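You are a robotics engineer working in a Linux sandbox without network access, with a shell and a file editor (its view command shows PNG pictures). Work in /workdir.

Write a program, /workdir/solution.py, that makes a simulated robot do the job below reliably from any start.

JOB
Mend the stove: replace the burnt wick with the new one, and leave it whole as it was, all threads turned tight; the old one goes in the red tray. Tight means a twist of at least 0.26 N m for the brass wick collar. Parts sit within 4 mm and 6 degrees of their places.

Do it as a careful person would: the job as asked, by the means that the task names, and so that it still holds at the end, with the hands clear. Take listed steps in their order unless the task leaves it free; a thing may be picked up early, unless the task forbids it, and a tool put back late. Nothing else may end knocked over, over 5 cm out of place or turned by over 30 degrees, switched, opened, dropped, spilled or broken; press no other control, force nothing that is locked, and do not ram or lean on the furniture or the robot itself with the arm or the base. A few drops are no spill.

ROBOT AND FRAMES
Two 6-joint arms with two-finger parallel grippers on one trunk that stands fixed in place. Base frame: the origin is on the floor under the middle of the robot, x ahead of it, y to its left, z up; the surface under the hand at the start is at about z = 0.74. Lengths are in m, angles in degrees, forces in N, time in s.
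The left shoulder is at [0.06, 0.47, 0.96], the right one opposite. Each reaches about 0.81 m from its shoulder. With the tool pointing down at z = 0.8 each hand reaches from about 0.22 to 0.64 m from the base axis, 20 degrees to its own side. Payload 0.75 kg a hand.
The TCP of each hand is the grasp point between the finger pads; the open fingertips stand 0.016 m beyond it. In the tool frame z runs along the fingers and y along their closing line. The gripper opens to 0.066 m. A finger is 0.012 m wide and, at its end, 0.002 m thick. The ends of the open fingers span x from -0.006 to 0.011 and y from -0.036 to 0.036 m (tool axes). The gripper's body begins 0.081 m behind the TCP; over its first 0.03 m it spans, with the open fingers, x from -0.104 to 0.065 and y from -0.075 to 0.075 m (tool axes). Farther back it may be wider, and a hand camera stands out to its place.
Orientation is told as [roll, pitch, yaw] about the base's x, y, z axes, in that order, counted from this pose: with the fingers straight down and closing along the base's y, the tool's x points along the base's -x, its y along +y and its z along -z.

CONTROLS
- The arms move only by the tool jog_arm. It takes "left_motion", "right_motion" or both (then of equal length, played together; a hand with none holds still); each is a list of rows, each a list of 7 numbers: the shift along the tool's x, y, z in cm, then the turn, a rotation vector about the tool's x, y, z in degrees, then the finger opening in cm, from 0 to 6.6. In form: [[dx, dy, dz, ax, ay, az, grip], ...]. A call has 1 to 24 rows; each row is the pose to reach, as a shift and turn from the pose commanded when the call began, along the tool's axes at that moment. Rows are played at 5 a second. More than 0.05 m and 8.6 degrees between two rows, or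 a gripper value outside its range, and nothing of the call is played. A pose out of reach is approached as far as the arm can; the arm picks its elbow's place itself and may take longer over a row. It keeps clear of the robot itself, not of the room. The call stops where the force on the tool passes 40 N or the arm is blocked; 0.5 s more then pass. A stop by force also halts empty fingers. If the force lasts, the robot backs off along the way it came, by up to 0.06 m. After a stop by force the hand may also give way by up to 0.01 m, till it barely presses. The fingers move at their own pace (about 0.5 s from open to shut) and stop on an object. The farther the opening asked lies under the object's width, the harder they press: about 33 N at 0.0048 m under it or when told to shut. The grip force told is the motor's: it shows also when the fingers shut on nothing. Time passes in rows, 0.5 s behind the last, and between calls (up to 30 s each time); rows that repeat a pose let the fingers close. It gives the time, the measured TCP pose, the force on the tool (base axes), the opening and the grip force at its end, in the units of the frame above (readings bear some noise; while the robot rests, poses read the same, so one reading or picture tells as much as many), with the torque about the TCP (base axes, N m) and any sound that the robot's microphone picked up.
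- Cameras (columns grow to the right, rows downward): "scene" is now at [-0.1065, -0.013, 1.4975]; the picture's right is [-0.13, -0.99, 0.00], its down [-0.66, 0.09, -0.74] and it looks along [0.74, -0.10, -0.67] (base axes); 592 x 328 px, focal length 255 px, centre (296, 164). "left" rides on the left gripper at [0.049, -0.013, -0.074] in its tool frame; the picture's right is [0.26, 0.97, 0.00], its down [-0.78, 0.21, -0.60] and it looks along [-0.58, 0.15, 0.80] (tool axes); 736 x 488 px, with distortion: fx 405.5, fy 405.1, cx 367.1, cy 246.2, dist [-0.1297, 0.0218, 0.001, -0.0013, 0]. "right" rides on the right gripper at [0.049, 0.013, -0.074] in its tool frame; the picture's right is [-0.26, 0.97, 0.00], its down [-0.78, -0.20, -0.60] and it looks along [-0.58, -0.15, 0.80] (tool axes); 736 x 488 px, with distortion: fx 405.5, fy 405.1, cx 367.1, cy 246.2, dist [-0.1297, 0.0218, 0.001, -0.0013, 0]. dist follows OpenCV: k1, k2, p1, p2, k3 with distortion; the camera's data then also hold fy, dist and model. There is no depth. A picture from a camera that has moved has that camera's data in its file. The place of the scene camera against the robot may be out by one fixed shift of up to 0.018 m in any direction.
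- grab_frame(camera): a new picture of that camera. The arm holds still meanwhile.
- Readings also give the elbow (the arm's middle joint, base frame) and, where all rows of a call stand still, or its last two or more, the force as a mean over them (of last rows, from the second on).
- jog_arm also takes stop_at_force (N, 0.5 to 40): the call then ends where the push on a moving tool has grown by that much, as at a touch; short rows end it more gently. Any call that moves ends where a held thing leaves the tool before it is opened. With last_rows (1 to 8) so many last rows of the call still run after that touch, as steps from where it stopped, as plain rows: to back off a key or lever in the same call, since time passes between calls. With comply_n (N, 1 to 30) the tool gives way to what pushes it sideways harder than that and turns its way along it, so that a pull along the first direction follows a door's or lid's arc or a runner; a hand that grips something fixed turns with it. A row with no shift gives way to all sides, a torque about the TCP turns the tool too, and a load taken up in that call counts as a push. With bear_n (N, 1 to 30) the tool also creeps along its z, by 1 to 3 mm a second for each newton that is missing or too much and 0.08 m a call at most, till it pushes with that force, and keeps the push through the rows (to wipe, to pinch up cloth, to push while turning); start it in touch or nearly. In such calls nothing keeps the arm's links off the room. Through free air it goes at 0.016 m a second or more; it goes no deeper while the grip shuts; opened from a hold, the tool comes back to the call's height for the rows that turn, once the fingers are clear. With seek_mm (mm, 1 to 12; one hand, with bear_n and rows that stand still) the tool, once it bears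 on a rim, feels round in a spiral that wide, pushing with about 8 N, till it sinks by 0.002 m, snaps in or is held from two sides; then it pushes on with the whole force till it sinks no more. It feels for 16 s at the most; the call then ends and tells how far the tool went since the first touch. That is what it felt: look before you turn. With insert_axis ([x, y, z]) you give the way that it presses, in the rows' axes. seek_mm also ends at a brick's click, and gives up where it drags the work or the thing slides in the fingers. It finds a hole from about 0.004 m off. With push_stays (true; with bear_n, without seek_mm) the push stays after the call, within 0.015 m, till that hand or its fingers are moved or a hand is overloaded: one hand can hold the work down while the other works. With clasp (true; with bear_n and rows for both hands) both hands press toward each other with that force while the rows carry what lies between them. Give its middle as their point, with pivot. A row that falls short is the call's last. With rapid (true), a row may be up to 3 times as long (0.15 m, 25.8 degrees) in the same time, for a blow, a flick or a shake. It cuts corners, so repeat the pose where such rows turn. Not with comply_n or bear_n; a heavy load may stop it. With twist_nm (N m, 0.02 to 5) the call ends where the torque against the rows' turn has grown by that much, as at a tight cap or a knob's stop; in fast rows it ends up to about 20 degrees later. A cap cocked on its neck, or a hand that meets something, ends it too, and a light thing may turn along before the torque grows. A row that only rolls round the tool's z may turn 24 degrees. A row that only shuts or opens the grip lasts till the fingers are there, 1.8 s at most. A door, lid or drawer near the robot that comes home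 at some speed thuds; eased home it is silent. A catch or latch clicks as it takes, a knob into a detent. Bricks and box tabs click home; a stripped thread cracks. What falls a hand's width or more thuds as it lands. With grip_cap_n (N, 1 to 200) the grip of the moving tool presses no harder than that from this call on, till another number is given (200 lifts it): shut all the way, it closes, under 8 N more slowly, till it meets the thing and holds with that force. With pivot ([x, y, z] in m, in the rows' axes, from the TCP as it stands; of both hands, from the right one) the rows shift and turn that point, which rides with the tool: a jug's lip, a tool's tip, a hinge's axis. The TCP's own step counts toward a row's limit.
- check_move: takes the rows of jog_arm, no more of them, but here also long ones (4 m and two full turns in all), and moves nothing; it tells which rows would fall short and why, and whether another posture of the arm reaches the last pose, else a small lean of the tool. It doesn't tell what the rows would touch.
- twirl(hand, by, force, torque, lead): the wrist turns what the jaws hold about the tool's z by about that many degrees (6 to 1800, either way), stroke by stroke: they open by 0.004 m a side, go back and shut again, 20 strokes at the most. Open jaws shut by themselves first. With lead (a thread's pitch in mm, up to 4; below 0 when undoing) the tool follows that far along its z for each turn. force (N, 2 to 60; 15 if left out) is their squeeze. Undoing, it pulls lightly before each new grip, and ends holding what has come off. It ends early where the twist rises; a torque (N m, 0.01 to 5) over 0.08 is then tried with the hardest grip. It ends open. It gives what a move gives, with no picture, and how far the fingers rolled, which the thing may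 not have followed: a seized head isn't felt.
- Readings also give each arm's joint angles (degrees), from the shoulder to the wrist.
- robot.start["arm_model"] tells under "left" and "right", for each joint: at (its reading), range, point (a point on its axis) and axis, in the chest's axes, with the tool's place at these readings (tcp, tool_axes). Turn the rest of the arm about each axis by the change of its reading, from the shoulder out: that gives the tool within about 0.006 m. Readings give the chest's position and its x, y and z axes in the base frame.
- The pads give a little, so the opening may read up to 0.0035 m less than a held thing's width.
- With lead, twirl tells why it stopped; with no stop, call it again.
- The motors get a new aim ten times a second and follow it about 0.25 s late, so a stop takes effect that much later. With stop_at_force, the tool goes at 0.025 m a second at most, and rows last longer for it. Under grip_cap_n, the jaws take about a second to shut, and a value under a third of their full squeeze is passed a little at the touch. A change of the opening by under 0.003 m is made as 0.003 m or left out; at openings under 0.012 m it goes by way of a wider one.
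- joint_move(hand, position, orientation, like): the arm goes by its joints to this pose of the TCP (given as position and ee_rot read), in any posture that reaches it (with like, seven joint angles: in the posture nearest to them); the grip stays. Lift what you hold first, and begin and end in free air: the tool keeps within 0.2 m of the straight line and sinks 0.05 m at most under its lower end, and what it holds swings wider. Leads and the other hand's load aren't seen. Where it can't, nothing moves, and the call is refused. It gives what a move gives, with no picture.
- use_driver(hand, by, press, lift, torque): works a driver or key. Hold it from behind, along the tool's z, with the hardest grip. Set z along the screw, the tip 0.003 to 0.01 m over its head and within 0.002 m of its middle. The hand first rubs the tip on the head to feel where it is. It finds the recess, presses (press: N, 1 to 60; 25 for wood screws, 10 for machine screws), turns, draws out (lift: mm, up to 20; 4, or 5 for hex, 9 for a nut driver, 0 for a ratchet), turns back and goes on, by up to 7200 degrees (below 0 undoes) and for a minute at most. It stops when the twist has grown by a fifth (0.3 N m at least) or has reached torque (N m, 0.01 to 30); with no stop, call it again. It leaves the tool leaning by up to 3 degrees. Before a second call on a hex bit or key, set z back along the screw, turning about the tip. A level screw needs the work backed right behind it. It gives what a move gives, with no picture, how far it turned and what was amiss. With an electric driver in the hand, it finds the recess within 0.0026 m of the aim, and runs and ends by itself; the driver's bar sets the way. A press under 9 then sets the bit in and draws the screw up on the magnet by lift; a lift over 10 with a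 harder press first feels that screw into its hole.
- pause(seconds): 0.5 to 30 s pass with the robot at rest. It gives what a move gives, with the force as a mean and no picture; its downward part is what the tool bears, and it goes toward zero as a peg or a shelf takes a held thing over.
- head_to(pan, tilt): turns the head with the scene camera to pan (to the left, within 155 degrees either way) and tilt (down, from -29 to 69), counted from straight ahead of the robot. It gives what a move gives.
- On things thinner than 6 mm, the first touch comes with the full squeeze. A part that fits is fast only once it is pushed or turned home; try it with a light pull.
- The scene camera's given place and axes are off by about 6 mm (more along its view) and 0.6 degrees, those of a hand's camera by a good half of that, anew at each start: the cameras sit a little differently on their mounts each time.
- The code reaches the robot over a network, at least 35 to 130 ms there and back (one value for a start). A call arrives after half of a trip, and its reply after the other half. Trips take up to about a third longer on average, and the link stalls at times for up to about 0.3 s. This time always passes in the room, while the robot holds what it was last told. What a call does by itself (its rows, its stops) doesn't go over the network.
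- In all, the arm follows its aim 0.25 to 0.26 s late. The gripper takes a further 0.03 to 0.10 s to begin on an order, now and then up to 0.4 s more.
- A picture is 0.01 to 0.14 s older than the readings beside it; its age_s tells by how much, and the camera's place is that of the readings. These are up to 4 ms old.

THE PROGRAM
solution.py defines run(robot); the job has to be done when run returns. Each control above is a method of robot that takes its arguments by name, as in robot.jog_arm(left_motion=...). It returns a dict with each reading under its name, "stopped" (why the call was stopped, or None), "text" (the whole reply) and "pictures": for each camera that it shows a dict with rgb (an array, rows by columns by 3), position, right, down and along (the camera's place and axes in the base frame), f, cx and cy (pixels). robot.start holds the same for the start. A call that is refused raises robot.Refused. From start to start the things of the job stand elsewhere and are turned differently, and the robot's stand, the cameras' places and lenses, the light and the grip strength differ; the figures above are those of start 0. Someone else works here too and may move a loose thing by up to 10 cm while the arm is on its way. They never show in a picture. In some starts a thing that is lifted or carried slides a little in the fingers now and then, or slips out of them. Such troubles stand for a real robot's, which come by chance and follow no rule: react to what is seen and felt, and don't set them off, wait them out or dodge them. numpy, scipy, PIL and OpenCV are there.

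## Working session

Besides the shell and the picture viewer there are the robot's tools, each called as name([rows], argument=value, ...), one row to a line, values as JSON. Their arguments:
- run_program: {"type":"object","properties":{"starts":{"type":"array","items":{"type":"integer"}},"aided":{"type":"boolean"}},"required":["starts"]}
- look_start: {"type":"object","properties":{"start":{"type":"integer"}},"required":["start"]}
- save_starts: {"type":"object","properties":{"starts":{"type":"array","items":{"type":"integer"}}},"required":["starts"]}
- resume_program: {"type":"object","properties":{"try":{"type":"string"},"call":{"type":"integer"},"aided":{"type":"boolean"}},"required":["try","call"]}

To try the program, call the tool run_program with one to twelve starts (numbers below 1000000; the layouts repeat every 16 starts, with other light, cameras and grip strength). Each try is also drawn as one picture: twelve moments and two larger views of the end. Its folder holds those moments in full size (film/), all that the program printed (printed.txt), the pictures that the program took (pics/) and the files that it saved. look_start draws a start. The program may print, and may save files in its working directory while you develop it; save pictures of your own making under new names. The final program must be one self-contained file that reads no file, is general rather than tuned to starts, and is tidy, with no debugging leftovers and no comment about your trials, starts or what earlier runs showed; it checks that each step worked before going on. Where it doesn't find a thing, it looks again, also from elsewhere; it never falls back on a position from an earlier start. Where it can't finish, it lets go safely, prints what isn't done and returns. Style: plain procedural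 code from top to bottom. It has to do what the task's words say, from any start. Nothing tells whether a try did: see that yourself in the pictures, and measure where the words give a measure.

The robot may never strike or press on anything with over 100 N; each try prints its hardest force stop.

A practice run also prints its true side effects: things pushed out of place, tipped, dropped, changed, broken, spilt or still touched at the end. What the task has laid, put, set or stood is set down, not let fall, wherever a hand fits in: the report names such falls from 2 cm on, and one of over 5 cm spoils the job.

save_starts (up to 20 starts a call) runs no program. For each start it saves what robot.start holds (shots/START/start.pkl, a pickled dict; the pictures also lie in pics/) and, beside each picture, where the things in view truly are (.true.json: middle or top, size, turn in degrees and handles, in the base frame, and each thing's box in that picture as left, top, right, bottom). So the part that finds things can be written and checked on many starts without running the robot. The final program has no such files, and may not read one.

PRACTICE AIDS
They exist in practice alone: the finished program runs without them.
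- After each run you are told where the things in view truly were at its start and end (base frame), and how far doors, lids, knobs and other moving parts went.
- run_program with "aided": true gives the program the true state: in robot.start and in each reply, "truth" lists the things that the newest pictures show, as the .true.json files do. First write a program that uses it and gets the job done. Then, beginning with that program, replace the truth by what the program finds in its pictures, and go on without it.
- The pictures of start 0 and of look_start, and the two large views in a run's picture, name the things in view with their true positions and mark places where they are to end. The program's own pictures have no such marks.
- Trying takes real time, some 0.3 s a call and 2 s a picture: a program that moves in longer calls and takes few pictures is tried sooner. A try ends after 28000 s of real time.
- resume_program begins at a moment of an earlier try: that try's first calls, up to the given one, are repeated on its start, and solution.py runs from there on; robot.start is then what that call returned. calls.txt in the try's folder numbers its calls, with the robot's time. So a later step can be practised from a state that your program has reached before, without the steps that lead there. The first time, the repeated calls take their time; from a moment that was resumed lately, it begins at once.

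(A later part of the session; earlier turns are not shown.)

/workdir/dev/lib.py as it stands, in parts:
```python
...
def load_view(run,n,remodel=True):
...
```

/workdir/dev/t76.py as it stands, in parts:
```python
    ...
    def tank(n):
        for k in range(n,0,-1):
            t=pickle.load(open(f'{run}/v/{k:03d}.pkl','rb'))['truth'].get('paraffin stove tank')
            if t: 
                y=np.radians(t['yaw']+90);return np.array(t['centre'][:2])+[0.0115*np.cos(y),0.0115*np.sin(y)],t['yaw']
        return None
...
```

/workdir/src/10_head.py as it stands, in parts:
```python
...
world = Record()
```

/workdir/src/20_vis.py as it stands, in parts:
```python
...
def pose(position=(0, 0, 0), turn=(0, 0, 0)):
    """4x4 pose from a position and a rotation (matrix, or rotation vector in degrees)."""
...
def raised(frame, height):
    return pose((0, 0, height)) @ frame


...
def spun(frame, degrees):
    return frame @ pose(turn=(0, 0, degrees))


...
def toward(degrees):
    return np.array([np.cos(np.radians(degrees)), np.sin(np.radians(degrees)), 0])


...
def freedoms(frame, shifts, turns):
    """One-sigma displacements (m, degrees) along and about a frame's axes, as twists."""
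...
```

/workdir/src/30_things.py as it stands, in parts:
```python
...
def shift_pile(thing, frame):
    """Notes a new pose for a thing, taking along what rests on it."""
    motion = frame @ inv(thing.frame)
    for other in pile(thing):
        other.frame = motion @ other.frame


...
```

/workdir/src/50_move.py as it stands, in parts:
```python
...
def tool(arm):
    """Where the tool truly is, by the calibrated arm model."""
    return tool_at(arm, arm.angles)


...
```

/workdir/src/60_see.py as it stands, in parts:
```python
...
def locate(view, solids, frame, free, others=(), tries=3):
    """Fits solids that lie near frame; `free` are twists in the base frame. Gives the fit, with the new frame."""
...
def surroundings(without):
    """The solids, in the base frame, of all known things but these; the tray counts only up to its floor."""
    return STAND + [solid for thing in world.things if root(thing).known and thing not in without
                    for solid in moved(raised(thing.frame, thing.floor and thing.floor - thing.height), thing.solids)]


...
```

```bash
cd /workdir && ls runs | tail -30 | tr '\n' ' '; ls runs/036_* | head -30; cat dev/t32.py; cat src/65_plan.py
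```

```text
030_start105 031_start100 032_start101 033_start100 034_start40 034_start41 034_start42 034_start43 034_start44 034_start45 034_start46 034_start47 034_start48 034_start49 034_start50 034_start51 035_start40 035_start41 036_start52 036_start53 036_start54 036_start55 036_start56 036_start57 036_start58 036_start59 036_start60 036_start61 036_start62 036_start63 runs/036_start52:
calls.txt
film
film.png
pics
printed.txt
solution.py

runs/036_start53:
calls.txt
film
film.png
pics
printed.txt
solution.py

runs/036_start54:
calls.txt
film
film.png
pics
printed.txt
solution.py

runs/036_start55:
calls.txt
film
film.png
pics
printed.txt
exec(open('/workdir/dev/lib.py').read())
for run in sys.argv[1:]:
    fs=sorted(glob.glob(f'/workdir/runs/{run}/v/*.pkl'));T={}
    for f in fs[-12:]:
        for k,x in pickle.load(open(f,'rb'))['truth'].items():
            if 'centre' in x and 'goal' not in k: T[k]=x
    g=lambda n: next((x for k,x in T.items() if n in k),None)
    tank=g('tank');a=np.radians(tank['yaw']+90);ax=np.array(tank['centre'][:2])+np.array([np.cos(a)*0.0118+np.sin(a)*0.001,np.sin(a)*0.0118-np.cos(a)*0.001])
    print(run,'tank',(ax*1000).round(1),tank['yaw'],' '.join(f"{n}:{((np.array(g(n)['centre'][:2])-ax)*1000).round(0)}{'' if n not in('chimney','pan rest') else round((g(n)['yaw']-tank['yaw']+45)%90-45)}" for n in('new wick','spreader','cone','chimney','top plate','pan rest') if g(n)))
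# ---------------------------------------------------------------- planning

PAD = 0.003         # the middle of the finger pads along the tool's x
STANDOFF = 0.042    # how far back along its fingers the hand comes in from
THREAD = 0.006      # how high the collar sits before its thread takes
SPARE = 0.005       # reach that a plan keeps in hand


def free_spots(radius, arms, near, reach=(0.31, 0.55), without=None, kept=()):
    """Patches of bare table, the best first: near a place, in the arms' easy reach and clear of those kept."""
    stove = world.tank.frame[:3, 3]
    places = (square(70) * 0.01 + (WORK_AREA[0], stove[1], world.table)).reshape(-1, 3)
    x, aside = places[:, 0], np.abs(places[:, 1] - stove[1])
    good = (x - radius > STAND_FRONT + 0.077) & (x + radius < stove[0] + 0.03 + 0.35 * aside) & (aside + radius < 0.63)
    taken = [thing for thing in world.things + list(kept) if thing is not without and not holder(thing)]
    room = np.min([norm((places - middle_of(thing))[:, :2], axis=1) - extent(thing, thing.frame)[2]
                   - 0.1 * (not root(thing).known) for thing in taken], 0) - radius
    cost = norm(places[:, :2] - near, axis=1) + 10 * np.maximum(0.05 - room, 0)
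    for arm in arms:
        distance = norm((places - shoulder(arm))[:, :2], axis=1)
        good &= (distance > reach[0]) & (distance < reach[1] + 0.18)
        cost += 20 * np.maximum(distance - reach[1], 0)
    good &= room > 0.015
    while good.any():
        spot = new_thing('table', [], 0, 0, 1000 * radius)
        spot.frame, spot.known = pose(places[good][cost[good].argmin()]), True
        yield spot
        good &= norm(places - spot.frame[:3, 3], axis=1) > 0.045


def choose_park(part):
    """Keeps a patch of table beside the stove for a part."""
    arm = world.worker
    near = world.tank.frame[:2, 3] + (-0.15, (0.4 if part.top.out else 0.08) * arm.side)
    world.parks.pop(part, None)
    reach = 0.30 + part.top.out, 0.55 + part.top.out
    for spot in free_spots(part.radius, [arm], near, reach, part, world.parks.values()):
        world.parks[part] = spot
        return spot
    raise GiveUp(f'there is no room on the table for the {part.name}')


def place_on(part, base):
    """The part's frame when it stands on base, but for a turn about its axis."""
    rise = part.seat - base.seat + THREAD * (part is world.collar) if base is part.guide else base.floor
    return pose(apply(base.frame, (0, 0, rise)), root(base).frame[:3, :3])


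def is_seated(part):
    """Whether the part sits on its guide; the collar may be anywhere along its thread."""
    off = inv(place_on(part, part.guide)) @ part.frame
    if part is world.collar:
        return norm(off[:2, 3]) < 0.02 and -0.02 < off[2, 3] < 0.004 and tilt_of(off) < 6
    turn = (bearing(off[:, 0]) + part.period / 2) % part.period - part.period / 2 if part.period else 0
    return norm(off[:2, 3]) < 0.004 and -0.005 < off[2, 3] < 0.003 and tilt_of(off) < 3.2 and abs(turn) < 3.5


def centre_on_guide(part):
    """Notes a part that sits on its guide as being exactly on its axis, so that errors do not add up."""
    place = place_on(part, part.guide)
    off = inv(place) @ part.frame
    shift_pile(part, place @ pose((0, 0, off[2, 3] * (part is world.collar)), (0, 0, bearing(off[:, 0]))))


def headroom(part, frame):
    """How far a part at frame must rise to be clear of what it rests on."""
    return max(overlap(part, frame, obstacles(part)), 0) + CLEARANCE


def hover(arm, frame, grip, height, spare=0.002):
    """Tool pose for holding a part `height` above frame, tipped about its foot as far as the reach demands."""
    for tip in (0, 2, 4, 7):
        turn = pose(turn=tip * toward(heading_to(arm, frame[:3, 3]) - 90))[:3, :3]
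        goal = pose(frame[:3, 3] + (0, 0, height), turn @ frame[:3, :3]) @ grip
        if reachable(arm, goal, spare):
            return goal
    return None


def has_room(arm, part, hold, goal, spare):
    """Whether the open hand can come in to goal, and back out, without touching anything but the part."""
    return all(reachable(arm, stop, spare)
               and shortfall(arm, posture(arm, stop), hold.opening, obstacles(part), hold.margin) < 0
               for stop in (goal, backed(goal, STANDOFF)))


def workable(arm, part, frame, hold, grip, spare=SPARE):
    """Whether the hand can take the part so at frame and lift it, or set it down there."""
    return (tilt_of(frame @ grip) > 120 and has_room(arm, part, hold, frame @ grip, spare)
            and hover(arm, frame, grip, headroom(part, frame), spare) is not None)


def grips(arm, part, frame, hold):
    """Tool poses, in the part's frame, for taking it by this hold at frame; the most natural first."""
    end = pose((0, 0, hold.height - part.seat), (180 * (hold is part.foot), 0, 0))
    natural = toward(heading_to(arm, frame[:3, 3])) if abs(frame[2, 2]) > 0.87 else (0, 0, -1)
    first = bearing(natural @ (frame @ end)[:3, :3])
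    ways = product(range(-180, 180, 90 if part.period == 90 else 30), hold.leans, (0, 180))
    costs = 1, 6 if hold.wall else 0.6, 0.5
    for turn, lean, spin in sorted(ways, key=lambda way: np.abs(way) @ costs):
        yaw = turn + (45 + 90 * round((first - 45) / 90) if part.period == 90 else first)
        straight = hand_pose(-hold.out * toward(yaw), yaw, 0, -90 * arm.side * hold.wall)
        yield spun(end @ straight @ pose(turn=(hold.tilt, 0, 0)) @ pose(turn=(0, -lean, 0)), spin) @ pose((-PAD, 0, 0))


def has_failed(part, goal):
    """Whether taking the part at about this tool pose has twice come to nothing."""
    gaps = (gap_between(miss, goal) for miss in part.misses)
    return sum(norm(shift) < 0.015 and norm(turn) < 18 for shift, turn in gaps) > 1


def picks(part, frame, hold):
    """The arms and grips that can take the part by this hold at frame."""
    for arm in (world.worker, other_arm(world.worker)):
        for grip in grips(arm, part, frame, hold):
            if not has_failed(part, frame @ grip) and workable(arm, part, frame, hold, grip):
                yield arm, hold, grip


def placement(arm, part, base, grip, spare=SPARE):
    """A frame in which this grip can set the part on base, or None."""
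    frame = place_on(part, base)
    heading = heading_to(arm, frame[:3, 3])
    facing = frame[:3, :3] @ (grip[:3, 2] - 10 * grip[:3, 3] - 0.1 * grip[:3, 0])
    natural = (heading - bearing(facing) + 180) % 360 - 180
    yaws = natural + np.array([0, -25, 25, -50, 50, -80, 80, -120, 120, 180])
    if base is part.guide and part.period:
        yaws = np.arange(0, 360, part.period)
    elif base is part.guide and abs(natural) < 25:
        yaws = np.r_[0, yaws]
    for yaw, inward in product(yaws, (0, 0.01, 0.02) if base is world.tray else (0,)):
        goal = pose(-inward * toward(heading)) @ spun(frame, yaw)
        if workable(arm, part, goal, part.top, grip, spare):
            return goal
    return None


def plan_carry(part, frame, base, spare=SPARE):
    """An arm, hold and grip that take the part from frame to base in one go, or None."""
    return next((pick for pick in picks(part, frame, part.top)
                 if placement(pick[0], part, base, pick[2], spare) is not None), None)


def stopovers(part, base):
    """Patches of table from which the part can go on to base."""
    first = holder(part) or nearest_arm(part)
    for arms in ([first, nearest_arm(base)], world.arms.values()):
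        for spot in islice(free_spots(part.radius, arms, middle_of(part)[:2], without=part), 8):
            if plan_carry(part, spot.frame, base, 2 * SPARE):
                yield spot


def plan_hand_over(giver, part, grip):
    """A frame in which a part held by its foot can be offered to the other hand, and that hand's grip; or None."""
    taker, around = other_arm(giver), obstacles(part)
    for x, rise in product((0.36, 0.42), (0.2, 0.27, 0.34)):
        level = pose((x, 0, world.table + rise)) @ tipped(part, 90, -90 * giver.side)
        frames = [spun(level, spin) for spin in range(0, 360, 30)]
        for frame in sorted(frames, key=lambda frame: (frame @ grip)[2, 2] - 10 * (frame @ grip)[2, 3])[:5]:
            if overlap(part, frame, around) > -CLEARANCE or not has_room(giver, part, part.foot, frame @ grip, 0.02):
                continue
            giving = hand_balls(frame @ grip, part.foot.opening)
            for other in grips(taker, part, frame, part.top):
                taking = hand_balls(frame @ other, part.top.opening)
                apart = cdist(giving[:, :3], taking[:, :3]) - giving[:, 3:] - taking[:, 3]
                if apart.min() > 0.008 and has_room(taker, part, part.top, frame @ other, 0.02):
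                    return frame, other
    return None


def plan_pick(part, frame, base):
    """How to take a part from frame to base: directly, by way of a stopover, or by its foot to turn it; or None."""
    options = list(picks(part, frame, part.top))
    stops = chain([(base, 0.03)] * (base is world.tray), [(base, SPARE)],
                  ((spot, 2 * SPARE) for spot in (stopovers(part, base) if options else [])))
    for stop, spare in stops:
        for arm, hold, grip in options:
            if placement(arm, part, stop, grip, spare) is not None:
                return arm, hold, grip
    return next((pick for pick in picks(part, frame, part.foot) if plan_hand_over(pick[0], part, pick[2])), None)


def plan_shift(part, options):
    """For a round part that lies awkwardly: one of these picks and a handier frame to lay it in, or two Nones."""
    spots = free_spots(part.radius + 0.03, [world.worker], middle_of(part)[:2], without=part)
    for spot, way in product(islice(spots, 4), [] if part.period else attitudes(part)[2:]):
        frames = [spun(spot.frame @ way, spin) for spin in range(0, 360, 10)]
        for arm, hold, grip in options if options and plan_pick(part, frames[0], spot) else []:
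            frame = min(frames, key=lambda frame: (frame @ grip)[2, 2])
            if workable(arm, part, frame, hold, grip):
                return (arm, hold, grip), frame
    return None, None


def choose_pick(part, base):
    """The arm, hold and grip with which to take up a part that is to go to base."""
    any_way = (pick for hold in (*part.lying, part.top, part.foot) for pick in picks(part, part.frame, hold))
    pick = plan_pick(part, part.frame, base) or plan_shift(part, list(any_way))[0]
    if pick is None:
        part.misses.clear()
        for thing in (root(part), root(base)):
            lose(thing, thing.fallen)
        raise Trouble(f'the {part.name} cannot be taken from where it seems to be to its place')
    return pick
```

```bash
cd /workdir && cat src/50_move.py; cat dev/mk.sh; ls dev | tr '\n' ' '
```

```text
# ---------------------------------------------------------------- moving

DOWN = np.diag([-1.0, 1.0, -1.0])                           # the tool's axes with the fingers straight down
FRICTION = np.array([0.30, 0.65, 0.35, 0.12, 0.15, 0.15])   # degrees by which a moving joint trails its command
SAG = np.array([0, 2.1, 1.7, 1.5, 1.5, 0])                  # degrees that a joint gives per metre of lever
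SAG_FORCE = 10.0                                            # the load (N) at the tool that would give as much
OPEN = 6.6
CLEARANCE = 0.02


def read_pose(reply, hand):
    turn = Rotation.from_euler('xyz', reply[hand + '_ee_rot'], degrees=True).as_matrix()
    return pose(reply[hand + '_position'], turn @ DOWN)


def camera_pose(picture):
    axes = np.transpose([picture['right'], picture['down'], picture['along']])
    return pose(picture['position'], Rotation.from_matrix(axes).as_matrix())


def new_arm(start, hand):
    side = 1 if hand == 'left' else -1
    mount = inv(read_pose(start, hand)) @ camera_pose(start['pictures'][hand])
    mount[:3, 3] = 0.0486, -0.013 * side, -0.0743
    arm = Record(name=hand, side=side, links=arm_links(start, hand), mount=mount, offsets=np.zeros(6),
                 shift=np.zeros(3), calibrated=False, resting=False, opening=OPEN, held=None)
    take_reading(arm, start)
    rebase(arm)
    return arm


def take_reading(arm, reply):
    """Notes the joint angles (refined by the finer pose reading), the finger gap and the torque."""
    angles = np.array(reply[arm.name + '_joint angles'])[arm.links['real']]
    frame, points, axes = forward(arm.links, angles)
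    shift, turn = gap_between(frame, read_pose(reply, arm.name))
    slopes = np.c_[np.cross(axes, frame[:3, 3] - points), 0.5 * axes].T
    arm.angles = angles + np.degrees(np.linalg.solve(slopes.T @ slopes + 0.2 * np.eye(6),
                                                     slopes.T @ np.r_[shift, 0.5 * np.radians(turn)]))
    arm.gap = reply[arm.name + '_finger_gap']
    arm.torque = np.array(reply[arm.name + '_ft_torque'])
    if arm.held:
        arm.held.frame = tool(arm) @ inv(arm.grip)


def call(control, **arguments):
    """Uses a control of the robot and notes the readings of its reply."""
    try:
        reply = getattr(world.robot, control)(**arguments)
    except world.robot.Refused as refusal:
        raise Trouble(f'{control} was refused: {refusal}')
    for arm in world.arms.values():
        take_reading(arm, reply)
    return reply


def sag(arm, angles):
    """Degrees by which each joint's command has to lead it against gravity, less what it is to push down."""
    frame, points, axes = forward(arm.links, angles)
    levers = (np.cross(frame[:3, 3] - points, [0, 0, 1.0]) * axes).sum(1)
    return levers * SAG * (1 - arm.push / SAG_FORCE) + arm.trim


def rebase(arm):
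    """After a move that the robot ended by itself, takes the command to be where the arm rests."""
    arm.trim, arm.push = np.zeros(6), 0
    arm.command = arm.angles + sag(arm, arm.angles)
    arm.aim = arm.angles.copy()


def tool_at(arm, angles):
    return pose(arm.shift) @ forward(arm.links, angles + arm.offsets)[0]


def tool(arm):
    """Where the tool truly is, by the calibrated arm model."""
    return tool_at(arm, arm.angles)


def shoulder(arm):
    return arm.links['points'][1]


def heading_to(arm, place):
    return bearing(place - shoulder(arm))


def hand_pose(position, yaw=0.0, lean=0.0, spin=0.0):
    """Tool pose with the fingers leaning forward by `lean` toward the heading `yaw`, spun about themselves."""
    return pose(position, Rotation.from_euler('ZYZ', [yaw, -lean, spin], degrees=True).as_matrix() @ DOWN)


def angles_for(arm, goal, near, spare=0):
    """The joint readings near these that put the tool at goal with so many degrees to spare, or None."""
    angles = inverse(arm.links, pose(-arm.shift) @ goal, near + arm.offsets)
    if angles is None:
        return None
    angles = angles - arm.offsets
    low, high = arm.links['range'].T
    low = np.maximum(low, (-180, -180, STRAIGHT_ELBOW + 2, -180, 3, -180))
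    high = np.minimum(high, (180, 180, 180, 180, 123, 180))
    return angles if np.all((angles > low + 1 + spare) & (angles < high - 1 - spare)) else None


def posture(arm, goal):
    """Joint readings for goal with the elbow up and the wrist bent forward, or None."""
    wrist = apply(goal, (0, 0, -0.2)) - shoulder(arm)
    if norm(wrist) > ARM_LENGTH + 0.025:
        return None
    bend, drop = np.degrees(np.arccos([min(norm(wrist) / ARM_LENGTH, 0.99), wrist[2] / norm(wrist)]))
    seed = np.array([-arm.side * bearing(wrist), drop - bend - STRAIGHT_ELBOW, STRAIGHT_ELBOW + 2 * bend, 0, 90, 0])
    frame, _, axes = forward(arm.links, seed)
    seed[3] = turn_about(axes[3], frame[:3, 2], goal[:3, 2])
    seed[4] = np.degrees(np.arccos(np.clip(-arm.side * axes[3] @ goal[:3, 2], -1, 1)))
    frame, _, axes = forward(arm.links, seed)
    seed[5] = turn_about(axes[5], frame[:3, 0], goal[:3, 0])
    return angles_for(arm, goal, seed, spare=3)


def reachable(arm, goal, spare=0.002):
    """Whether the tool gets there with so many metres to spare."""
    beyond = pose(spare * toward(heading_to(arm, goal[:3, 3]))) @ goal
    return posture(arm, beyond) is not None and posture(arm, goal) is not None


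def row_count(frame, goal, step):
    """How many rows of `step` metres, or of a turn to match, lie between two poses."""
    shift, turn = gap_between(frame, goal)
    return max(norm(shift) / step, norm(turn) / min(8, 280 * step))


def play(arm, commands, **options):
    """Sends joint commands as rows of jog_arm; gives why the robot stopped them, if it did."""
    queue = [arm.command]
    for angles in commands:
        count = row_count(forward(arm.links, queue[-1])[0], forward(arm.links, angles)[0], 0.045)
        queue.extend(np.linspace(queue[-1], angles, int(count) + 2)[1:])
    arm.resting = False
    for first in range(1, len(queue), 24):
        chunk = queue[first:first + 24]
        origin = inv(forward(arm.links, arm.command)[0])
        steps = [origin @ forward(arm.links, angles)[0] for angles in chunk]
        rows = [np.r_[100 * step[:3, 3], turn_of(step), arm.opening].tolist() for step in steps]
        reply = call('jog_arm', **{arm.name + '_motion': rows}, **options)
        arm.command = chunk[-1]
        stopped = reply['stopped'] or any('out of reach' in key for key in reply)
        if stopped:
            call('pause', seconds=1)
            rebase(arm)
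        check_hold(arm)
        if stopped:
            return stopped
    return None


def check_hold(arm):
    """Notices a part that has left the fingers; one that is on its thread may have dragged the tank along."""
    part = arm.held
    if part and arm.gap < arm.hold.width / 2:
        arm.held = None
        if part.on:
            centre_on_guide(part)
            lose(root(part), fallen=False)
            move(arm, backed(tool(arm), STANDOFF))
        else:
            part.frame = raised(part.frame, min(0, overlap(part, part.frame, obstacles(part))))
            lose(part, fallen=True)
        raise Trouble(f'the {part.name} slipped out of the fingers')


def follow(arm, path, **options):
    """Plays a joint path, leading each joint by its friction, and leaves the command mid-way in the dead band."""
    ways = np.clip(np.diff(np.vstack([arm.angles, path[1:]]), axis=0) / 0.08, -1, 1)
    commands = [angles + sag(arm, angles) + FRICTION * way for angles, way in zip(path[1:], ways)]
    rest = path[-1] + sag(arm, path[-1])
    commands += [rest + FRICTION * np.where(ways[-1] < 0, -1, 1) * k for k in (1, 1, -0.9, -0.9, 0)]
    arm.aim = path[-1]
    return play(arm, commands, **options)


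def settle(arm, within, gains=(0.8, 0.5, 0.35, 0.25, 0.25, 0.25)):
    """Corrects the command, ever more gently, till the tool is within so many metres of its aim, or nearly so."""
    for count, gain in enumerate(gains):
        shift, turn = gap_between(tool(arm), tool_at(arm, arm.aim))
        if norm(shift * (1, 1, 0.6)) + 0.02 * np.radians(norm(turn)) < within + 0.0003 * max(count - 2, 0):
            return
        arm.trim = np.clip(arm.trim + gain * (arm.aim - arm.angles), -4, 4)
        if follow(arm, np.array([arm.aim, arm.aim])):
            return


def move(arm, *goals, step=0.01, **options):
    """Straight moves of the tool through the goals, `step` metres a row; gives why they were stopped."""
    path = [arm.aim]
    for goal in goals:
        here = tool_at(arm, path[-1])
        shift, turn = gap_between(here, goal)
        count = int(row_count(here, goal, step)) + 1
        for k in np.arange(1, count + 1) / count:
            axes = pose(turn=k * turn)[:3, :3] @ here[:3, :3]
            path.append(angles_for(arm, pose(here[:3, 3] + k * shift, axes), path[-1]))
            if path[-1] is None:
                raise Trouble(f'the {arm.name} hand cannot reach {np.round(goal[:3, 3], 3)}')
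    return follow(arm, np.array(path), **options)


def press(arm, force):
    """Pushes straight down with about so many newtons, till told otherwise."""
    arm.push = force
    play(arm, [arm.aim + sag(arm, arm.aim)] * 2)


def roll(arm, degrees, step=22.0, **options):
    """Turns the wrist alone, anticlockwise seen from behind the hand; gives why it was stopped."""
    count = int(abs(degrees) / step) + 1
    for first in range(0, count, 22):
        turns = degrees / count * np.arange(1, min(count - first, 22) + 1)
        rows = [[0, 0, 0, 0, 0, -turn, arm.opening] for turn in np.r_[turns, turns[-1], turns[-1]]]
        stopped = call('jog_arm', **{arm.name + '_motion': rows}, **options)['stopped']
        arm.command, arm.aim = (angles + [0, 0, 0, 0, 0, arm.side * turns[-1]] for angles in (arm.command, arm.aim))
        if stopped:
            rebase(arm)
        check_hold(arm)
        if stopped:
            return stopped
    return None


def set_fingers(arm, opening, force=200):
    arm.opening = opening
    play(arm, [arm.command] * 4, grip_cap_n=force)


def hand_balls(frame, opening):
    """Balls (x, y, z, radius) that take in the fingers, the gripper's body and its camera."""
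    half = opening / 200
    balls = np.array([ball for side in (1, -1) for ball in (
        (0.003, side * half, 0.009, 0.008), (0.003, side * (half + 0.008), -0.02, 0.015),
        (0.003, side * (half + 0.014), -0.055, 0.025), (0, side * 0.05, -0.11, 0.033),
        (0.049, side * 0.013, -0.074, 0.018), (0.044, side * 0.015, -0.09, 0.022),
        (-0.08, side * 0.025, -0.105, 0.026), (0, 0, -0.16, 0.045))])
    return np.c_[apply(frame, balls[:, :3]), balls[:, 3]]


def shortfall(arm, angles, opening, around, margin):
    """How far the arm at these angles must rise to clear the table and the points around it by margin."""
    frame, joints, _ = forward(arm.links, angles + arm.offsets)
    forearm = np.c_[np.linspace(joints[2], joints[4], 5) + arm.shift, [0.04] * 5]
    balls = np.vstack([hand_balls(pose(arm.shift) @ frame, opening), forearm])
    radii = balls[:, 3] + margin
    inside = radii[:, None] ** 2 - cdist(balls[:, :2], around[:, :2], 'sqeuclidean')
    over = np.where(inside > 0, around[:, 2] + np.sqrt(np.abs(inside)), 0).max(1)
    return (np.maximum(over, world.table + radii) - balls[:, 2]).max()


def rise_needed(arm, angles, around):
    """How far the arm at these angles, with what it holds, must rise to pass everything safely."""
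    margin = CLEARANCE - 0.002 + 0.012 * world.knocks
    rise = shortfall(arm, angles, max(arm.opening, 100 * arm.gap), around, margin)
    if arm.held:
        rise = max(rise, overlap(arm.held, tool_at(arm, angles) @ inv(arm.grip), around, margin) + margin)
    return rise


def travel(arm, goal):
    """Swings the arm to goal, clear of all known things; a load is kept as low as they allow."""
    end = None if goal is None else posture(arm, goal)
    if end is None:
        raise Trouble(f'the {arm.name} hand cannot reach its next pose')
    path, around, load = np.linspace(arm.aim, end, 30), obstacles(), arm.held
    for sweep in range(3):
        places = np.array([tool_at(arm, angles)[:3, 3] for angles in path])
        rise = np.array([rise_needed(arm, angles, around) for angles in path])
        sinks = np.r_[False, [bool(load) and sweep == 0] * (len(path) - 2), False]
        needed = places[:, 2] + np.where(sinks, rise + 0.005, np.maximum(rise, 0))
        wanted = (needed - norm(places[:, None, :2] - places[:, :2], axis=2)).max(1)
        wanted = wanted if load else np.maximum(wanted, places[:, 2])
        swing = np.degrees((wanted - places[:, 2]) / norm((places - shoulder(arm))[:, :2], axis=1))
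        path = path + np.outer(swing, [0, -1, 0, 0, 1, 0])
        path[:, 4] = np.clip(path[:, 4], 10, max(118, arm.aim[4]))
    path = np.vstack([arm.aim, path, end])
    frames = [tool_at(arm, angles) for angles in path]
    way = np.cumsum([0] + [row_count(a, b, 0.025 if load else 0.036) + 1e-6 for a, b in zip(frames, frames[1:])])
    pace = np.minimum(1, 0.4 * (1 + np.minimum(np.arange(int(way[-1]) + 3), np.arange(int(way[-1]) + 3)[::-1])))
    marks = np.cumsum(np.r_[0, pace]) / pace.sum() * way[-1]
    if follow(arm, np.transpose([np.interp(marks, way, joint) for joint in path.T])):
        world.knocks += 1
        raise (Trouble if world.knocks < 4 else GiveUp)(f'the {arm.name} arm was stopped on its way')


def go_to_rest(arm):
    """Brings an empty hand to its own side, high up and out of the head camera's view of the table."""
    if not arm.resting:
        arm.opening = OPEN
        travel(arm, hand_pose(shoulder(arm) + (0.30, 0.03 * arm.side, 0.09), 0, 12))
        arm.resting = True


def other_arm(arm):
    return next(other for other in world.arms.values() if other is not arm)


def nearest_arm(thing):
    return min(world.arms.values(), key=lambda arm: norm(middle_of(thing) - shoulder(arm)))


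#!/bin/bash
cd /workdir; cat src/*.py dev/dbg2.py "$@" > solution.py
base.py ctl.py cut.sh dbg.py dbg2.py e1.py e10.py e11.py e2.py e3.py e4.py e5.py e50.py e51.py e6.py e7.py e8.py e9.py ed.py final_036.py fing.py fing2.py g1.pkl geo.py head.py k1.pkl kin.py lib.py lint.py mk.sh mock.py mont.py mounts.pkl o.txt o0.txt o1.txt osum.py parts.py r5.py search_new.txt search_old.txt searches.pkl show.py sim.py t1.py t10.py t11.py t12.py t2.py t20.py t21.py t22.py t23.py t24.py t25.py t26.py t3.py t30.py t31.py t32.py t33.py t34.py t35.py t36.py t37.py t4.py t40.py t5.py t50.py t51.py t52.py t53.py t54.py t55.py t56.py t57.py t58.py t59.py t6.py t60.py t61.py t62.py t63.py t64.py t65.py t66.py t67.py t68.py t7.py t70.py t71.py t72.py t73.py t74.py t75.py t76.py t77.py t8.py t9.py tools.py vis.py x1.py x2.py x3.py x4.py x5.py 
```

```bash
cd /workdir && export OMP_NUM_THREADS=1 && python dev/t32.py $(ls runs | grep -E '^02[345]_') 2>&1 | cut -c1-220; python - <<'E'
import pickle,glob
run=sorted(glob.glob('/workdir/runs/024_*'))[0]
fs=sorted(glob.glob(run+'/v/*.pkl'))
for f in (fs[3],fs[-1]):
    print(f)
    for k,x in pickle.load(open(f,'rb'))['truth'].items(): print('  ',k,{a:b for a,b in x.items() if a in('centre','yaw','top','size')})
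E
cat dev/dbg2.py
```

```text
023_start10 tank [548.8 249.8] -91.0 new wick:[0. 0.] spreader:[-1.  0.] cone:[-2.  0.] chimney:[-1. -1.]0 top plate:[0. 1.] pan rest:[0. 1.]1
023_start11 tank [542.6 195.6] -97.0 new wick:[-1.  0.] spreader:[1. 0.] cone:[2. 0.] chimney:[ 1. -1.]2 top plate:[ 1. -1.] pan rest:[2. 0.]1
023_start12 tank [542.3 144.5] -68.0 new wick:[ -13. -252.] spreader:[-146.   99.] cone:[-73. 186.] chimney:[-133.  410.]36 top plate:[ 88. 486.] pan rest:[ 65. 274.]17
023_start13 tank [548.8 248.8] -91.0 new wick:[ 1. -1.] spreader:[0. 0.] cone:[-1.  1.] chimney:[0. 1.]-1 top plate:[-1.  1.] pan rest:[0. 2.]-1
023_start14 tank [548.8 298.6] -92.0 new wick:[-1.  0.] spreader:[-1.  0.] cone:[0. 0.] chimney:[ 1. -1.]2 top plate:[ 2. -1.] pan rest:[3. 0.]1
023_start15 tank [598.7 251.2] -94.0 new wick:[-1. -0.] spreader:[ 0. -1.] cone:[ 1. -0.] chimney:[ 1. -1.]-1 top plate:[ 2. -1.] pan rest:[ 3. -1.]0
023_start4 tank [548.7 299. ] -95.0 new wick:[-144.  -86.] spreader:[0. 0.] cone:[0. 1.] chimney:[1. 0.]4 top plate:[ 1. -1.] pan rest:[ 2. -1.]1
023_start5 tank [546.7 297.2] -94.0 new wick:[-1. -0.] spreader:[-1. -1.] cone:[-1. -0.] chimney:[-1. -0.]1 top plate:[ 0. -0.] pan rest:[-1. -0.]0
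023_start6 tank [545.7 197. ] -95.0 new wick:[-2.  0.] spreader:[0. 1.] cone:[ 0. -1.] chimney:[ 1. -1.]0 top plate:[2. 0.] pan rest:[3. 0.]1
023_start7 tank [549.8 250. ] -90.0 new wick:[-163. -229.] spreader:[0. 0.] cone:[0. 0.] chimney:[0. 0.]0 top plate:[0. 0.] pan rest:[0. 0.]0
023_start8 tank [549.8 299.8] -91.0 new wick:[0. 0.] spreader:[0. 0.] cone:[-1.  1.] chimney:[ 0. -1.]1 top plate:[0. 0.] pan rest:[ 0. -2.]0
023_start9 tank [547.8 198.6] -92.0 new wick:[ 0. -1.] spreader:[ 0. -1.] cone:[ 0. -1.] chimney:[ 1. -1.]2 top plate:[1. 1.] pan rest:[0. 2.]2
024_start16 tank [550.8 149.8] -91.0 new wick:[0. 1.] spreader:[-1.  1.] cone:[0. 0.] chimney:[ 1. -1.]2 top plate:[2. 0.] pan rest:[ 3. -1.]1
024_start17 tank [547.7 248. ] -95.0 new wick:[-1.  0.] spreader:[ 0. -1.] cone:[ 0. -2.] chimney:[ 1. -1.]1 top plate:[ 2. -2.] pan rest:[ 3. -2.]0
024_start18 tank [545.7 250. ] -95.0 new wick:[0. 1.] spreader:[1. 0.] cone:[1. 1.] chimney:[1. 0.]0 top plate:[ 3. -1.] pan rest:[4. 0.]0
024_start19 tank [549.8 199.8] -91.0 new wick:[ 0. -1.] spreader:[-2.  0.] cone:[-2.  0.] chimney:[0. 0.]-1 top plate:[0. 1.] pan rest:[0. 1.]1
024_start20 tank [546.7 298.2] -94.0 new wick:[-1. -0.] spreader:[-1.  1.] cone:[-1.  1.] chimney:[0. 1.]1 top plate:[1. 2.] pan rest:[2. 1.]2
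024_start21 tank [550.8 299.6] -92.0 new wick:[0. 0.] spreader:[0. 0.] cone:[1. 0.] chimney:[1. 0.]2 top plate:[1. 1.] pan rest:[1. 2.]1
024_start22 tank [546.7 196. ] -95.0 new wick:[-1.  1.] spreader:[0. 0.] cone:[0. 1.] chimney:[0. 1.]1 top plate:[1. 2.] pan rest:[2. 2.]2
024_start23 tank [552.8 251.6] -92.0 new wick:[ 0. -1.] spreader:[0. 0.] cone:[-2.  1.] chimney:[-1.  0.]-2 top plate:[-2.  1.] pan rest:[0. 0.]0
024_start24 tank [550.8 300. ] -90.0 new wick:[ 0. -1.] spreader:[-2.  0.] cone:[-2.  1.] chimney:[-2.  0.]1 top plate:[-3.  1.] pan rest:[-3.  2.]1
024_start25 tank [547.7 198.4] -93.0 new wick:[-1.  1.] spreader:[-2.  1.] cone:[-2.  1.] chimney:[ 1. -0.]-1 top plate:[2. 1.] pan rest:[3. 1.]2
024_start26 tank [548.8 249.6] -92.0 new wick:[ 0. -1.] spreader:[ 0. -1.] cone:[-1.  0.] chimney:[1. 0.]1 top plate:[1. 0.] pan rest:[3. 0.]1
024_start27 tank [551.8 199.8] -91.0 new wick:[ 0. -1.] spreader:[0. 1.] cone:[-1.  1.] chimney:[1. 0.]1 top plate:[1. 1.] pan rest:[2. 2.]1
025_start28 tank [548.8 150.8] -91.0 new wick:[0. 0.] spreader:[0. 0.] cone:[ 1. -1.] chimney:[1. 0.]-1 top plate:[ 1. -2.] pan rest:[ 0. -1.]0
025_start29 tank [549.7 249.4] -93.0 new wick:[ 0. -0.] spreader:[-1.  1.] cone:[-1.  2.] chimney:[-1.  2.]2 top plate:[-1.  2.] pan rest:[0. 3.]1
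025_start30 tank [548.8 298.6] -92.0 new wick:[ 0. -1.] spreader:[ 0. -1.] cone:[-1.  1.] chimney:[-1.  0.]-1 top plate:[-2.  2.] pan rest:[-3.  2.]1
025_start31 tank [600.7 253.2] -94.0 new wick:[ 1. -0.] spreader:[-1.  1.] cone:[ 0. -0.] chimney:[-1. -0.]0 top plate:[-1. -0.] pan rest:[-1. -0.]0
025_start32 tank [550.8 150. ] -90.0 new wick:[-169. -103.] spreader:[-1.  0.] cone:[-1.  0.] chimney:[-2.  0.]1 top plate:[106. 183.] pan rest:[ 40. 280.]41
025_start33 tank [550.8 250. ] -90.0 new wick:[   7. -115.] spreader:[-161.   87.] cone:[-88. 179.] chimney:[-155.  398.]-26 top plate:[ 34. 542.] pan rest:[ 37. 280.]-39
025_start34 tank [549.8 249.8] -91.0 new wick:[ 0. -1.] spreader:[-1. -1.] cone:[-1. -2.] chimney:[-24. 356.]10 top plate:[ 70. 478.] pan rest:[ 50. 269.]-39
025_start35 tank [550.8 200. ] -90.0 new wick:[-238. -177.] spreader:[-163.   85.] cone:[-92. 175.] chimney:[-157.  395.]-29 top plate:[ 30. 537.] pan rest:[ 43. 269.]-43
025_start36 tank [544.7 299.2] -94.0 cone:[ 1. -0.] chimney:[0. 1.]1 top plate:[0. 1.] pan rest:[ 0. -0.]0
025_start37 tank [550.8 300. ] -90.0 new wick:[0. 0.] spreader:[ 0. -1.] cone:[-1. -1.] chimney:[-1. -1.]-4 top plate:[-2.  0.] pan rest:[-3.  0.]-1
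025_start38 tank [540.8 199.6] -87.0 new wick:[-1. -1.] spreader:[ 0. -1.] cone:[ 0. -2.] chimney:[-2. -1.]-1 top plate:[-3.  0.] pan rest:[-3. -1.]0
025_start39 tank [550.8 249.8] -91.0 new wick:[ 0. -1.] spreader:[ 0. -1.] cone:[ 1. -1.] chimney:[ 1. -1.]1 top plate:[0. 0.] pan rest:[1. 0.]1
/workdir/runs/024_start16/v/004.pkl
   new wick {'centre': [0.382, 0.047, 0.763], 'size': [0.047, 0.047, 0.046], 'yaw': -6.0}
   flame spreader {'centre': [0.55, 0.15, 0.86], 'size': [0.045, 0.045, 0.04], 'yaw': -90.0}
   burner cone {'centre': [0.55, 0.15, 0.844], 'size': [0.08, 0.08, 0.083], 'yaw': -90.0}
   stove chimney {'centre': [0.55, 0.15, 0.85], 'size': [0.204, 0.138, 0.108], 'yaw': -90.0}
   stove top plate {'centre': [0.55, 0.15, 0.902], 'size': [0.164, 0.164, 0.02], 'yaw': -90.0}
   iron pan rest {'centre': [0.55, 0.15, 0.913], 'size': [0.149, 0.149, 0.028], 'yaw': -90.0}
   stove scrap {'top': [0.544, -0.225, 0.744], 'size': [0.104, 0.104], 'yaw': -123.0}
   paraffin stove tank {'centre': [0.538, 0.151, 0.799], 'size': [0.174, 0.195, 0.118], 'yaw': -90.0}
   paraffin stove leaflet {'centre': [0.818, 0.174, 0.873], 'size': [0.42, 0.193, 0.265], 'yaw': -85.0}
   red tray {'centre': [0.544, -0.225, 0.755], 'size': [0.11, 0.11, 0.03], 'yaw': -123.0}
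/workdir/runs/024_start16/v/076.pkl
   new wick {'centre': [0.551, 0.151, 0.838], 'size': [0.047, 0.047, 0.046], 'yaw': -5.0}
   flame spreader {'centre': [0.55, 0.151, 0.86], 'size': [0.045, 0.045, 0.04], 'yaw': -91.0}
   burner cone {'centre': [0.551, 0.15, 0.844], 'size': [0.08, 0.08, 0.083], 'yaw': -91.0}
   stove chimney {'centre': [0.552, 0.149, 0.85], 'size': [0.204, 0.138, 0.108], 'yaw': -89.0}
   stove top plate {'centre': [0.553, 0.15, 0.902], 'size': [0.164, 0.164, 0.02], 'yaw': -88.0}
   iron pan rest {'centre': [0.554, 0.149, 0.913], 'size': [0.149, 0.149, 0.028], 'yaw': -90.0}
   burnt wick {'centre': [0.545, -0.226, 0.767], 'size': [0.047, 0.047, 0.046], 'yaw': -160.0}
   stove scrap {'top': [0.546, -0.224, 0.744], 'size': [0.104, 0.104], 'yaw': -123.0}
   paraffin stove tank {'centre': [0.539, 0.151, 0.799], 'size': [0.174, 0.195, 0.118], 'yaw': -91.0}
   paraffin stove leaflet {'centre': [0.818, 0.174, 0.873], 'size': [0.42, 0.193, 0.265], 'yaw': -85.0}
   red tray {'centre': [0.546, -0.224, 0.755], 'size': [0.11, 0.11, 0.03], 'yaw': -123.0}


# ================= dev hooks
import pickle, time, os, traceback
np.set_printoptions(precision=4,suppress=True,linewidth=200)
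def P(*a): open('dbg.txt','a').write(' '.join(str(x) for x in a)+'\n')
DBG=Record(n=0,calls=0,t=0,truth={},depth=0,t0=time.time(),last=None)
TN={'tank':'paraffin stove tank','red tray':'red tray','burnt wick':'burnt wick','new wick':'new wick','wick collar':'collar','flame spreader':'spreader','burner cone':'cone','chimney':'chimney','top plate':'top plate','pan rest':'pan rest'}
def fmt(T): return f"{(T[:3,3]*1000).round(1)} {turn_of(T).round(1)}"
class Spy:
    def __init__(s,r): s.r=r;s.start=r.start;s.Refused=r.Refused
    def __getattr__(s,k):
        def f(**kw):
            r=getattr(s.r,k)(**kw);DBG.calls+=1;DBG.last=r
            if 'time_s' in r: DBG.t=r['time_s']
            if k=='grab_frame': DBG.truth={x['name']:x for x in r.get('truth') or []}
            ex={a:b for a,b in r.items() if not a.startswith(('left_','right_','chest','head pan','time_s','text','pictures','truth','stopped','taken','stops so')) and 'joints allow' not in a}
            if r.get('stopped') or ex: P('  #',DBG.calls,k,'stopped:',r.get('stopped'),ex);r['stopped']=r.get('stopped') and r['stopped'][:20]
            return r
        return f
def snap(): return pickle.dumps({k:v for k,v in vars(world).items() if k!='robot'})
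def save_state(tag):
    os.makedirs('s',exist_ok=True);open(f's/{DBG.calls:03d}_{tag.replace(" ","_")}.pkl','wb').write(snap())
class _U(pickle.Unpickler):
    def find_class(s,m,n): return Record if n=='Record' else super().find_class(m,n)
def load_state(robot,path):
    vars(world).update(_U(open(path,'rb')).load());world.robot=Spy(robot);DBG.calls=int(os.path.basename(path)[:3])
import sys,types
_m=sys.modules.setdefault('recmod',types.ModuleType('recmod'));_m.Record=Record;Record.__module__='recmod'
def keepview(v,name):
    DBG.n+=1;v['id']=DBG.n;os.makedirs('v',exist_ok=True)
    pickle.dump(dict(pic=dict(rgb=v['rgb'].astype('uint8'),f=v['focal'][0],fy=v['focal'][1],cx=v['centre'][0],cy=v['centre'][1],dist=v['dist']),pose=v['pose'],cover=v['cover'],hand=name,truth=DBG.truth,call=DBG.calls,world=snap()),open(f'v/{DBG.n:03d}.pkl','wb'))
    P('  '*DBG.depth+f'look {DBG.n} {name} call {DBG.calls}');return v
_look=look;_lfh=look_from_head
def look(arm): return keepview(_look(arm),arm.name)
def look_from_head(p,t): return keepview(_lfh(p,t),'scene')
def truth_of(th):
    for n,x in DBG.truth.items():
        if TN.get(th.name,'?') in n and 'centre' in x and 'goal' not in n:
            return f"truth d={((middle_of(th)-x['centre'])*1000).round(0)} tilt {x.get('tilt')} yaw {x.get('yaw')}"
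    return ''
def armstat(arm):
    s,t=gap_between(tool_at(arm,arm.aim),tool(arm))
    return f"p={(tool(arm)[:3,3]*1000).round(1)} err={(s*1000).round(1)} {norm(t):.1f}deg F={DBG.last and DBG.last.get(arm.name+'_force')} Tz={arm.torque[2]} gap={arm.gap*1000:.1f}"
def short(a): return getattr(a,'name','hold') if isinstance(a,Record) else (str(round(float(a),4)) if isinstance(a,(int,float,np.floating)) else '.')
def hook(name,after=None,enter=True,state=False):
    fn=globals()[name]
    def w(*a,**k):
        head=f"{name}({','.join(short(x) for x in a)}{','+str(k) if k else ''})";c0=DBG.calls
        if state: save_state(name+'_'+'_'.join(short(x) for x in a))
        if enter: P('  '*DBG.depth+head,f'[call {DBG.calls} t {DBG.t:.0f} real {time.time()-DBG.t0:.0f}]')
        DBG.depth+=enter
        try: r=fn(*a,**k)
        except (Trouble,GiveUp) as e:
            if not getattr(e,'seen',0): P('  '*DBG.depth+'!!',head,e);e.seen=1
            raise
        finally: DBG.depth-=enter
        if after: P('  '*DBG.depth+head,'->',after(r,c0,*a))
        return r
    globals()[name]=w
_locate=locate
def locate(*a,**k):
    r=_locate(*a,**k);DBG.fit=(r,a[2]);return r
def fitstat(th):
    r,f=DBG.fit;c=(0,0,th.height/2)
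    return f"sh {r['share']:.2f} n {r['count']:.0f} moved {((apply(r['frame'],c)-apply(f,c))*1000).round(1)} {turn_of(r['frame']@inv(f)).round(1)} at {(th.frame[:3,3]*1000).round(1)} tilt {tilt_of(th.frame):.1f} yaw {bearing(th.frame[:,0])-90:.1f} {truth_of(th)}"
hook('observe',lambda r,c,v,th,*a:f"{r} "+(fitstat(th) if r is not None else ''),False)
hook('observe_held',lambda r,c,v,arm,*a:f'{r} at {(arm.held.frame[:3,3]*1000).round(1)} tilt {tilt_of(arm.held.frame):.1f} last '+fitstat(arm.held),False)
hook('measure_turn',lambda r,c,arm,part:f"yaw {bearing(part.frame[:,0])-90:.1f} tank {bearing(world.tank.frame[:,0])-90:.1f} truth {ty('chimney')} {ty('tank')}",False)
hook('triangulate',lambda r,c,th,*a:f"sh {r[0]['share']:.2f} {r[1]['share']:.2f} ev {r[0]['evidence']+r[1]['evidence']:.0f} {(apply(r[1]['frame'],(0,0,th.height/2))*1000).round()} tilt {tilt_of(r[1]['frame']):.0f}",False)
hook('note_found',lambda r,c,th,*a:f'fallen {th.fallen} on {th.on and th.on.name} {truth_of(th)}',False)
hook('sight_stove',lambda r,c,*a:fitstat(world.tank),False)
hook('search',lambda r,c,v,th,*a:[f"sh {x['share']:.2f} li {x['likeness']:.2f} n {x['count']:.0f} {(x['frame'][:3,3]*1000).round()} tilt {tilt_of(x['frame']):.0f} yaw {bearing(x['frame'][:,0]):.0f}" for x in r[:3]],False)
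hook('solve_calibration',lambda r,c,arm,*a:f"miss {r[1]:.2f} off {r[0][0].round(2)} shift {(r[0][1]*1000).round(1)} stove {fmt(r[0][2])} mount {fmt(inv(arm.mount)@r[0][3])}",False)
hook('calibrate_mount',lambda r,c,arm:fmt(arm.mount),False)
hook('choose_pick',lambda r,c,part,*a:f"{r[0].name} {'foot' if r[1] is part.foot else 'top' if r[1] is part.top else 'side'} lean {min(tilt_of(r[2]),180-tilt_of(r[2])):.0f} world lean {180-tilt_of(part.frame@r[2]):.0f} q {posture(r[0],part.frame@r[2]).round()} cpu {time.process_time():.0f}",False)
for _n in('move','travel','settle','roll','set_fingers','press'): hook(_n,lambda r,c,arm,*a:f"{r or ''} calls {DBG.calls-c} {armstat(arm)} q6={arm.angles[5]:.1f}",False)
for _n in('pick_up','set_down','lift_off','wiggle','let_go','put_aside','find','grip_collar','survey','hand_over','come_in'): hook(_n)
for _n in('lower','collar_is_free','inspect'): hook(_n,lambda r,*a:r)
hook('collar_height',lambda r,*a:round(r*1000,2),False)
for _n in('try_to_bring','unscrew_collar','run_collar_down','tighten_collar'): hook(_n,state=True)
hook('is_missing',lambda r,c,v,th:f'{r} '+fitstat(th),False)
_ip=in_place
def in_place(part,base):
    r=_ip(part,base)
    if r or (base and part.on is base and part.known): P('  in_place',part.name,base and base.name,r,base and fmt(inv(place_on(part,base))@part.frame))
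    return r
_run=run
def run(robot):
    try: _run(Spy(robot))
    except Exception: P(traceback.format_exc());raise
    P('END calls',DBG.calls,'t',DBG.t,'real',round(time.time()-DBG.t0),'cpu',round(time.process_time()))
def load_view_state(robot,path):
    import io
    d=pickle.load(open(path,'rb'));vars(world).update(_U(io.BytesIO(d['world'])).load());world.robot=Spy(robot);DBG.calls=d['call'];DBG.n=int(os.path.basename(path)[:3])
    for a in world.arms.values():
        if a.name+'_position' in robot.start: take_reading(a,robot.start)
def ty(n):
    return next((f"{x.get('yaw')}/{x['centre']}" for k,x in DBG.truth.items() if n in k and 'centre' in x),None)
START=int(os.getcwd().split('start')[-1]) if 'start' in os.getcwd() else -1
```

```bash
cd /workdir && export OMP_NUM_THREADS=1 OPENBLAS_NUM_THREADS=1 && cp -r src src_036 && cat dev/ed.py && grep -n "def freedoms" -A14 src/20_vis.py && grep -n "^def fit" -A45 src/20_vis.py && cat > dev/t78.py <<'E'
exec(open('/workdir/dev/lib.py').read())
rng=np.random.default_rng(int(sys.argv[1]));out=[]
for run in sorted(glob.glob('/workdir/runs/02[345]_*'))[int(sys.argv[1])::2]:
    run=run.split('/')[-1]
    load_view(run,8);A=world.arms['left'];cal=(A.offsets.copy(),A.shift.copy(),A.mount.copy());tank=world.tank.frame.copy();table=world.table
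    if not A.calibrated: continue
    v=load_view(run,5);A=world.arms['left'];A.offsets,A.shift,A.mount=cal;world.table=table
    v['pose']=tool(A)@A.mount;w=world
    for r in (0.002,0.004,0.006):
        for k in range(2):
            shift_pile(w.tank,pose(r*toward(rng.uniform(0,360)))@spun(tank,rng.normal()*1.5))
            pl=[];sh=[]
            for t in (w.tank,w.plate):
                f=raised(w.tank.frame,t.seat)
                res=locate(v,t.solids,f,freedoms(f,(0.003,0.003,0),(0,0,2)),surroundings([t]));pl.append(res['frame'][:2,3]);sh.append(res['share'])
            out.append(np.r_[r*1000,(pl[1]-pl[0])*1000,sh])
pickle.dump(out,open(f'/tmp/o{sys.argv[1]}.pkl','wb'))
E
(python dev/t78.py 0 & python dev/t78.py 1; wait); python - <<'E'
import pickle,numpy as np
np.set_printoptions(precision=2,suppress=True,linewidth=170)
o=np.array(pickle.load(open('/tmp/o0.pkl','rb'))+pickle.load(open('/tmp/o1.pkl','rb')))
for r in (2,4,6):
    a=o[o[:,0]==r];e=np.linalg.norm(a[:,1:3],axis=1);print(r,len(a),a[:,1:3].mean(0),a[:,1:3].std(0),np.sort(e)[-6:],a[:,3:].min(0))
E
```

```text
def sub(path, a, b, count=1):
    path=path if path[0]=='/' else '/workdir/'+path
    s=open(path).read()
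    assert s.count(a)>=1,(path,a)
    open(path,'w').write(s.replace(a,b) if count==0 else s.replace(a,b,count))
def between(path, a, b, new):
    path=path if path[0]=='/' else '/workdir/'+path
    s=open(path).read()
    i=s.index(a); j=s.index(b,i) if b else len(s)
    open(path,'w').write(s[:i]+new+s[j:])
247:def freedoms(frame, shifts, turns):
248-    """One-sigma displacements (m, degrees) along and about a frame's axes, as twists."""
249-    axes, origin = frame[:3, :3].T, frame[:3, 3]
250-    twists = [np.r_[s * axis, 0, 0, 0] for s, axis in zip(np.broadcast_to(shifts, 3), axes) if s]
251-    twists += [np.radians(s) * np.r_[np.cross(origin, axis), axis]
252-               for s, axis in zip(np.broadcast_to(turns, 3), axes) if s]
253-    return np.array(twists).reshape(-1, 6)
254-
255-
256-def displacement(free, amounts, pivot):
257-    """The rigid motion that these amounts of the freedoms make, exact at the pivot."""
258-    twist = amounts @ free
259-    turn = Rotation.from_rotvec(twist[3:]).as_matrix()
260-    return pose(pivot + twist[:3] + np.cross(twist[3:], pivot) - turn @ pivot, turn)
261-
303:def fit(view, solids, others, up, free, pivot, tries=3):
304-    """The displacement within the freedoms that lays the solids on the picture (all in the camera's frame)."""
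305-    points, normals, steps = visible_edges(view, solids, others, up)
306-    count = len(points)
307-    if count < 8:
308-        return dict(motion=np.eye(4), share=0.0, count=0, evidence=0.0)
309-    pick = np.linspace(0, count - 1, min(count, 250)).astype(int)
310-    points, normals, steps = points[pick], normals[pick], steps[pick]
311-    slopes = image_motion(view, points, free)
312-    drift = slopes.mean(0)
313-    scatter = drift @ drift.T + np.eye(2)
314-    span = np.clip(3 * np.sqrt(np.diag(scatter)), 3, 110)
315-    grid = np.stack(np.meshgrid(*(np.arange(-(s // 3), s // 3 + 1) * 3 for s in span)), -1)
316-    shifts = grid.reshape(-1, 2)
317-    guesses = shifts @ inv(scatter) @ drift
318-    pixels = project(view, points)[:, None] + np.einsum('nak,gk->nga', slopes, guesses)
319-    scores = np.tanh(response(view, 'coarse', pixels, normals, steps) / 0.2).mean(0)
320-    scores = (scores - 0.004 * (guesses ** 2).sum(1)).reshape(grid.shape[:2])
321-    tops = np.flatnonzero(scores == maximum_filter(scores, 3))
322-    results = [refine(view, solids, others, up, free, pivot, guesses[k], (10, 7, 4))
323-               for k in tops[np.argsort(-scores.ravel()[tops])][:tries]]
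324-    amounts = max(results, key=lambda r: evidence(r[1]) / max(count, len(r[1])) - 0.002 * r[0] @ r[0])[0]
325-    amounts, matches = refine(view, solids, others, up, free, pivot, amounts, (5, 3, 2.5, 2))
326-    return dict(motion=displacement(free, amounts, pivot), share=matches.mean(), count=matches.sum(),
327-                evidence=evidence(matches))
328-
329-
2 68 [-0.12 -0.19] [0.2  0.23] [0.62 0.63 0.76 0.82 1.01 1.02] [0.36 0.7 ]
4 68 [-0.19 -0.15] [0.25 0.23] [0.68 0.78 0.89 0.91 0.92 1.07] [0.5  0.68]
6 68 [-0.29 -0.09] [0.31 0.3 ] [1.02 1.03 1.04 1.04 1.07 1.15] [0.32 0.65]
```

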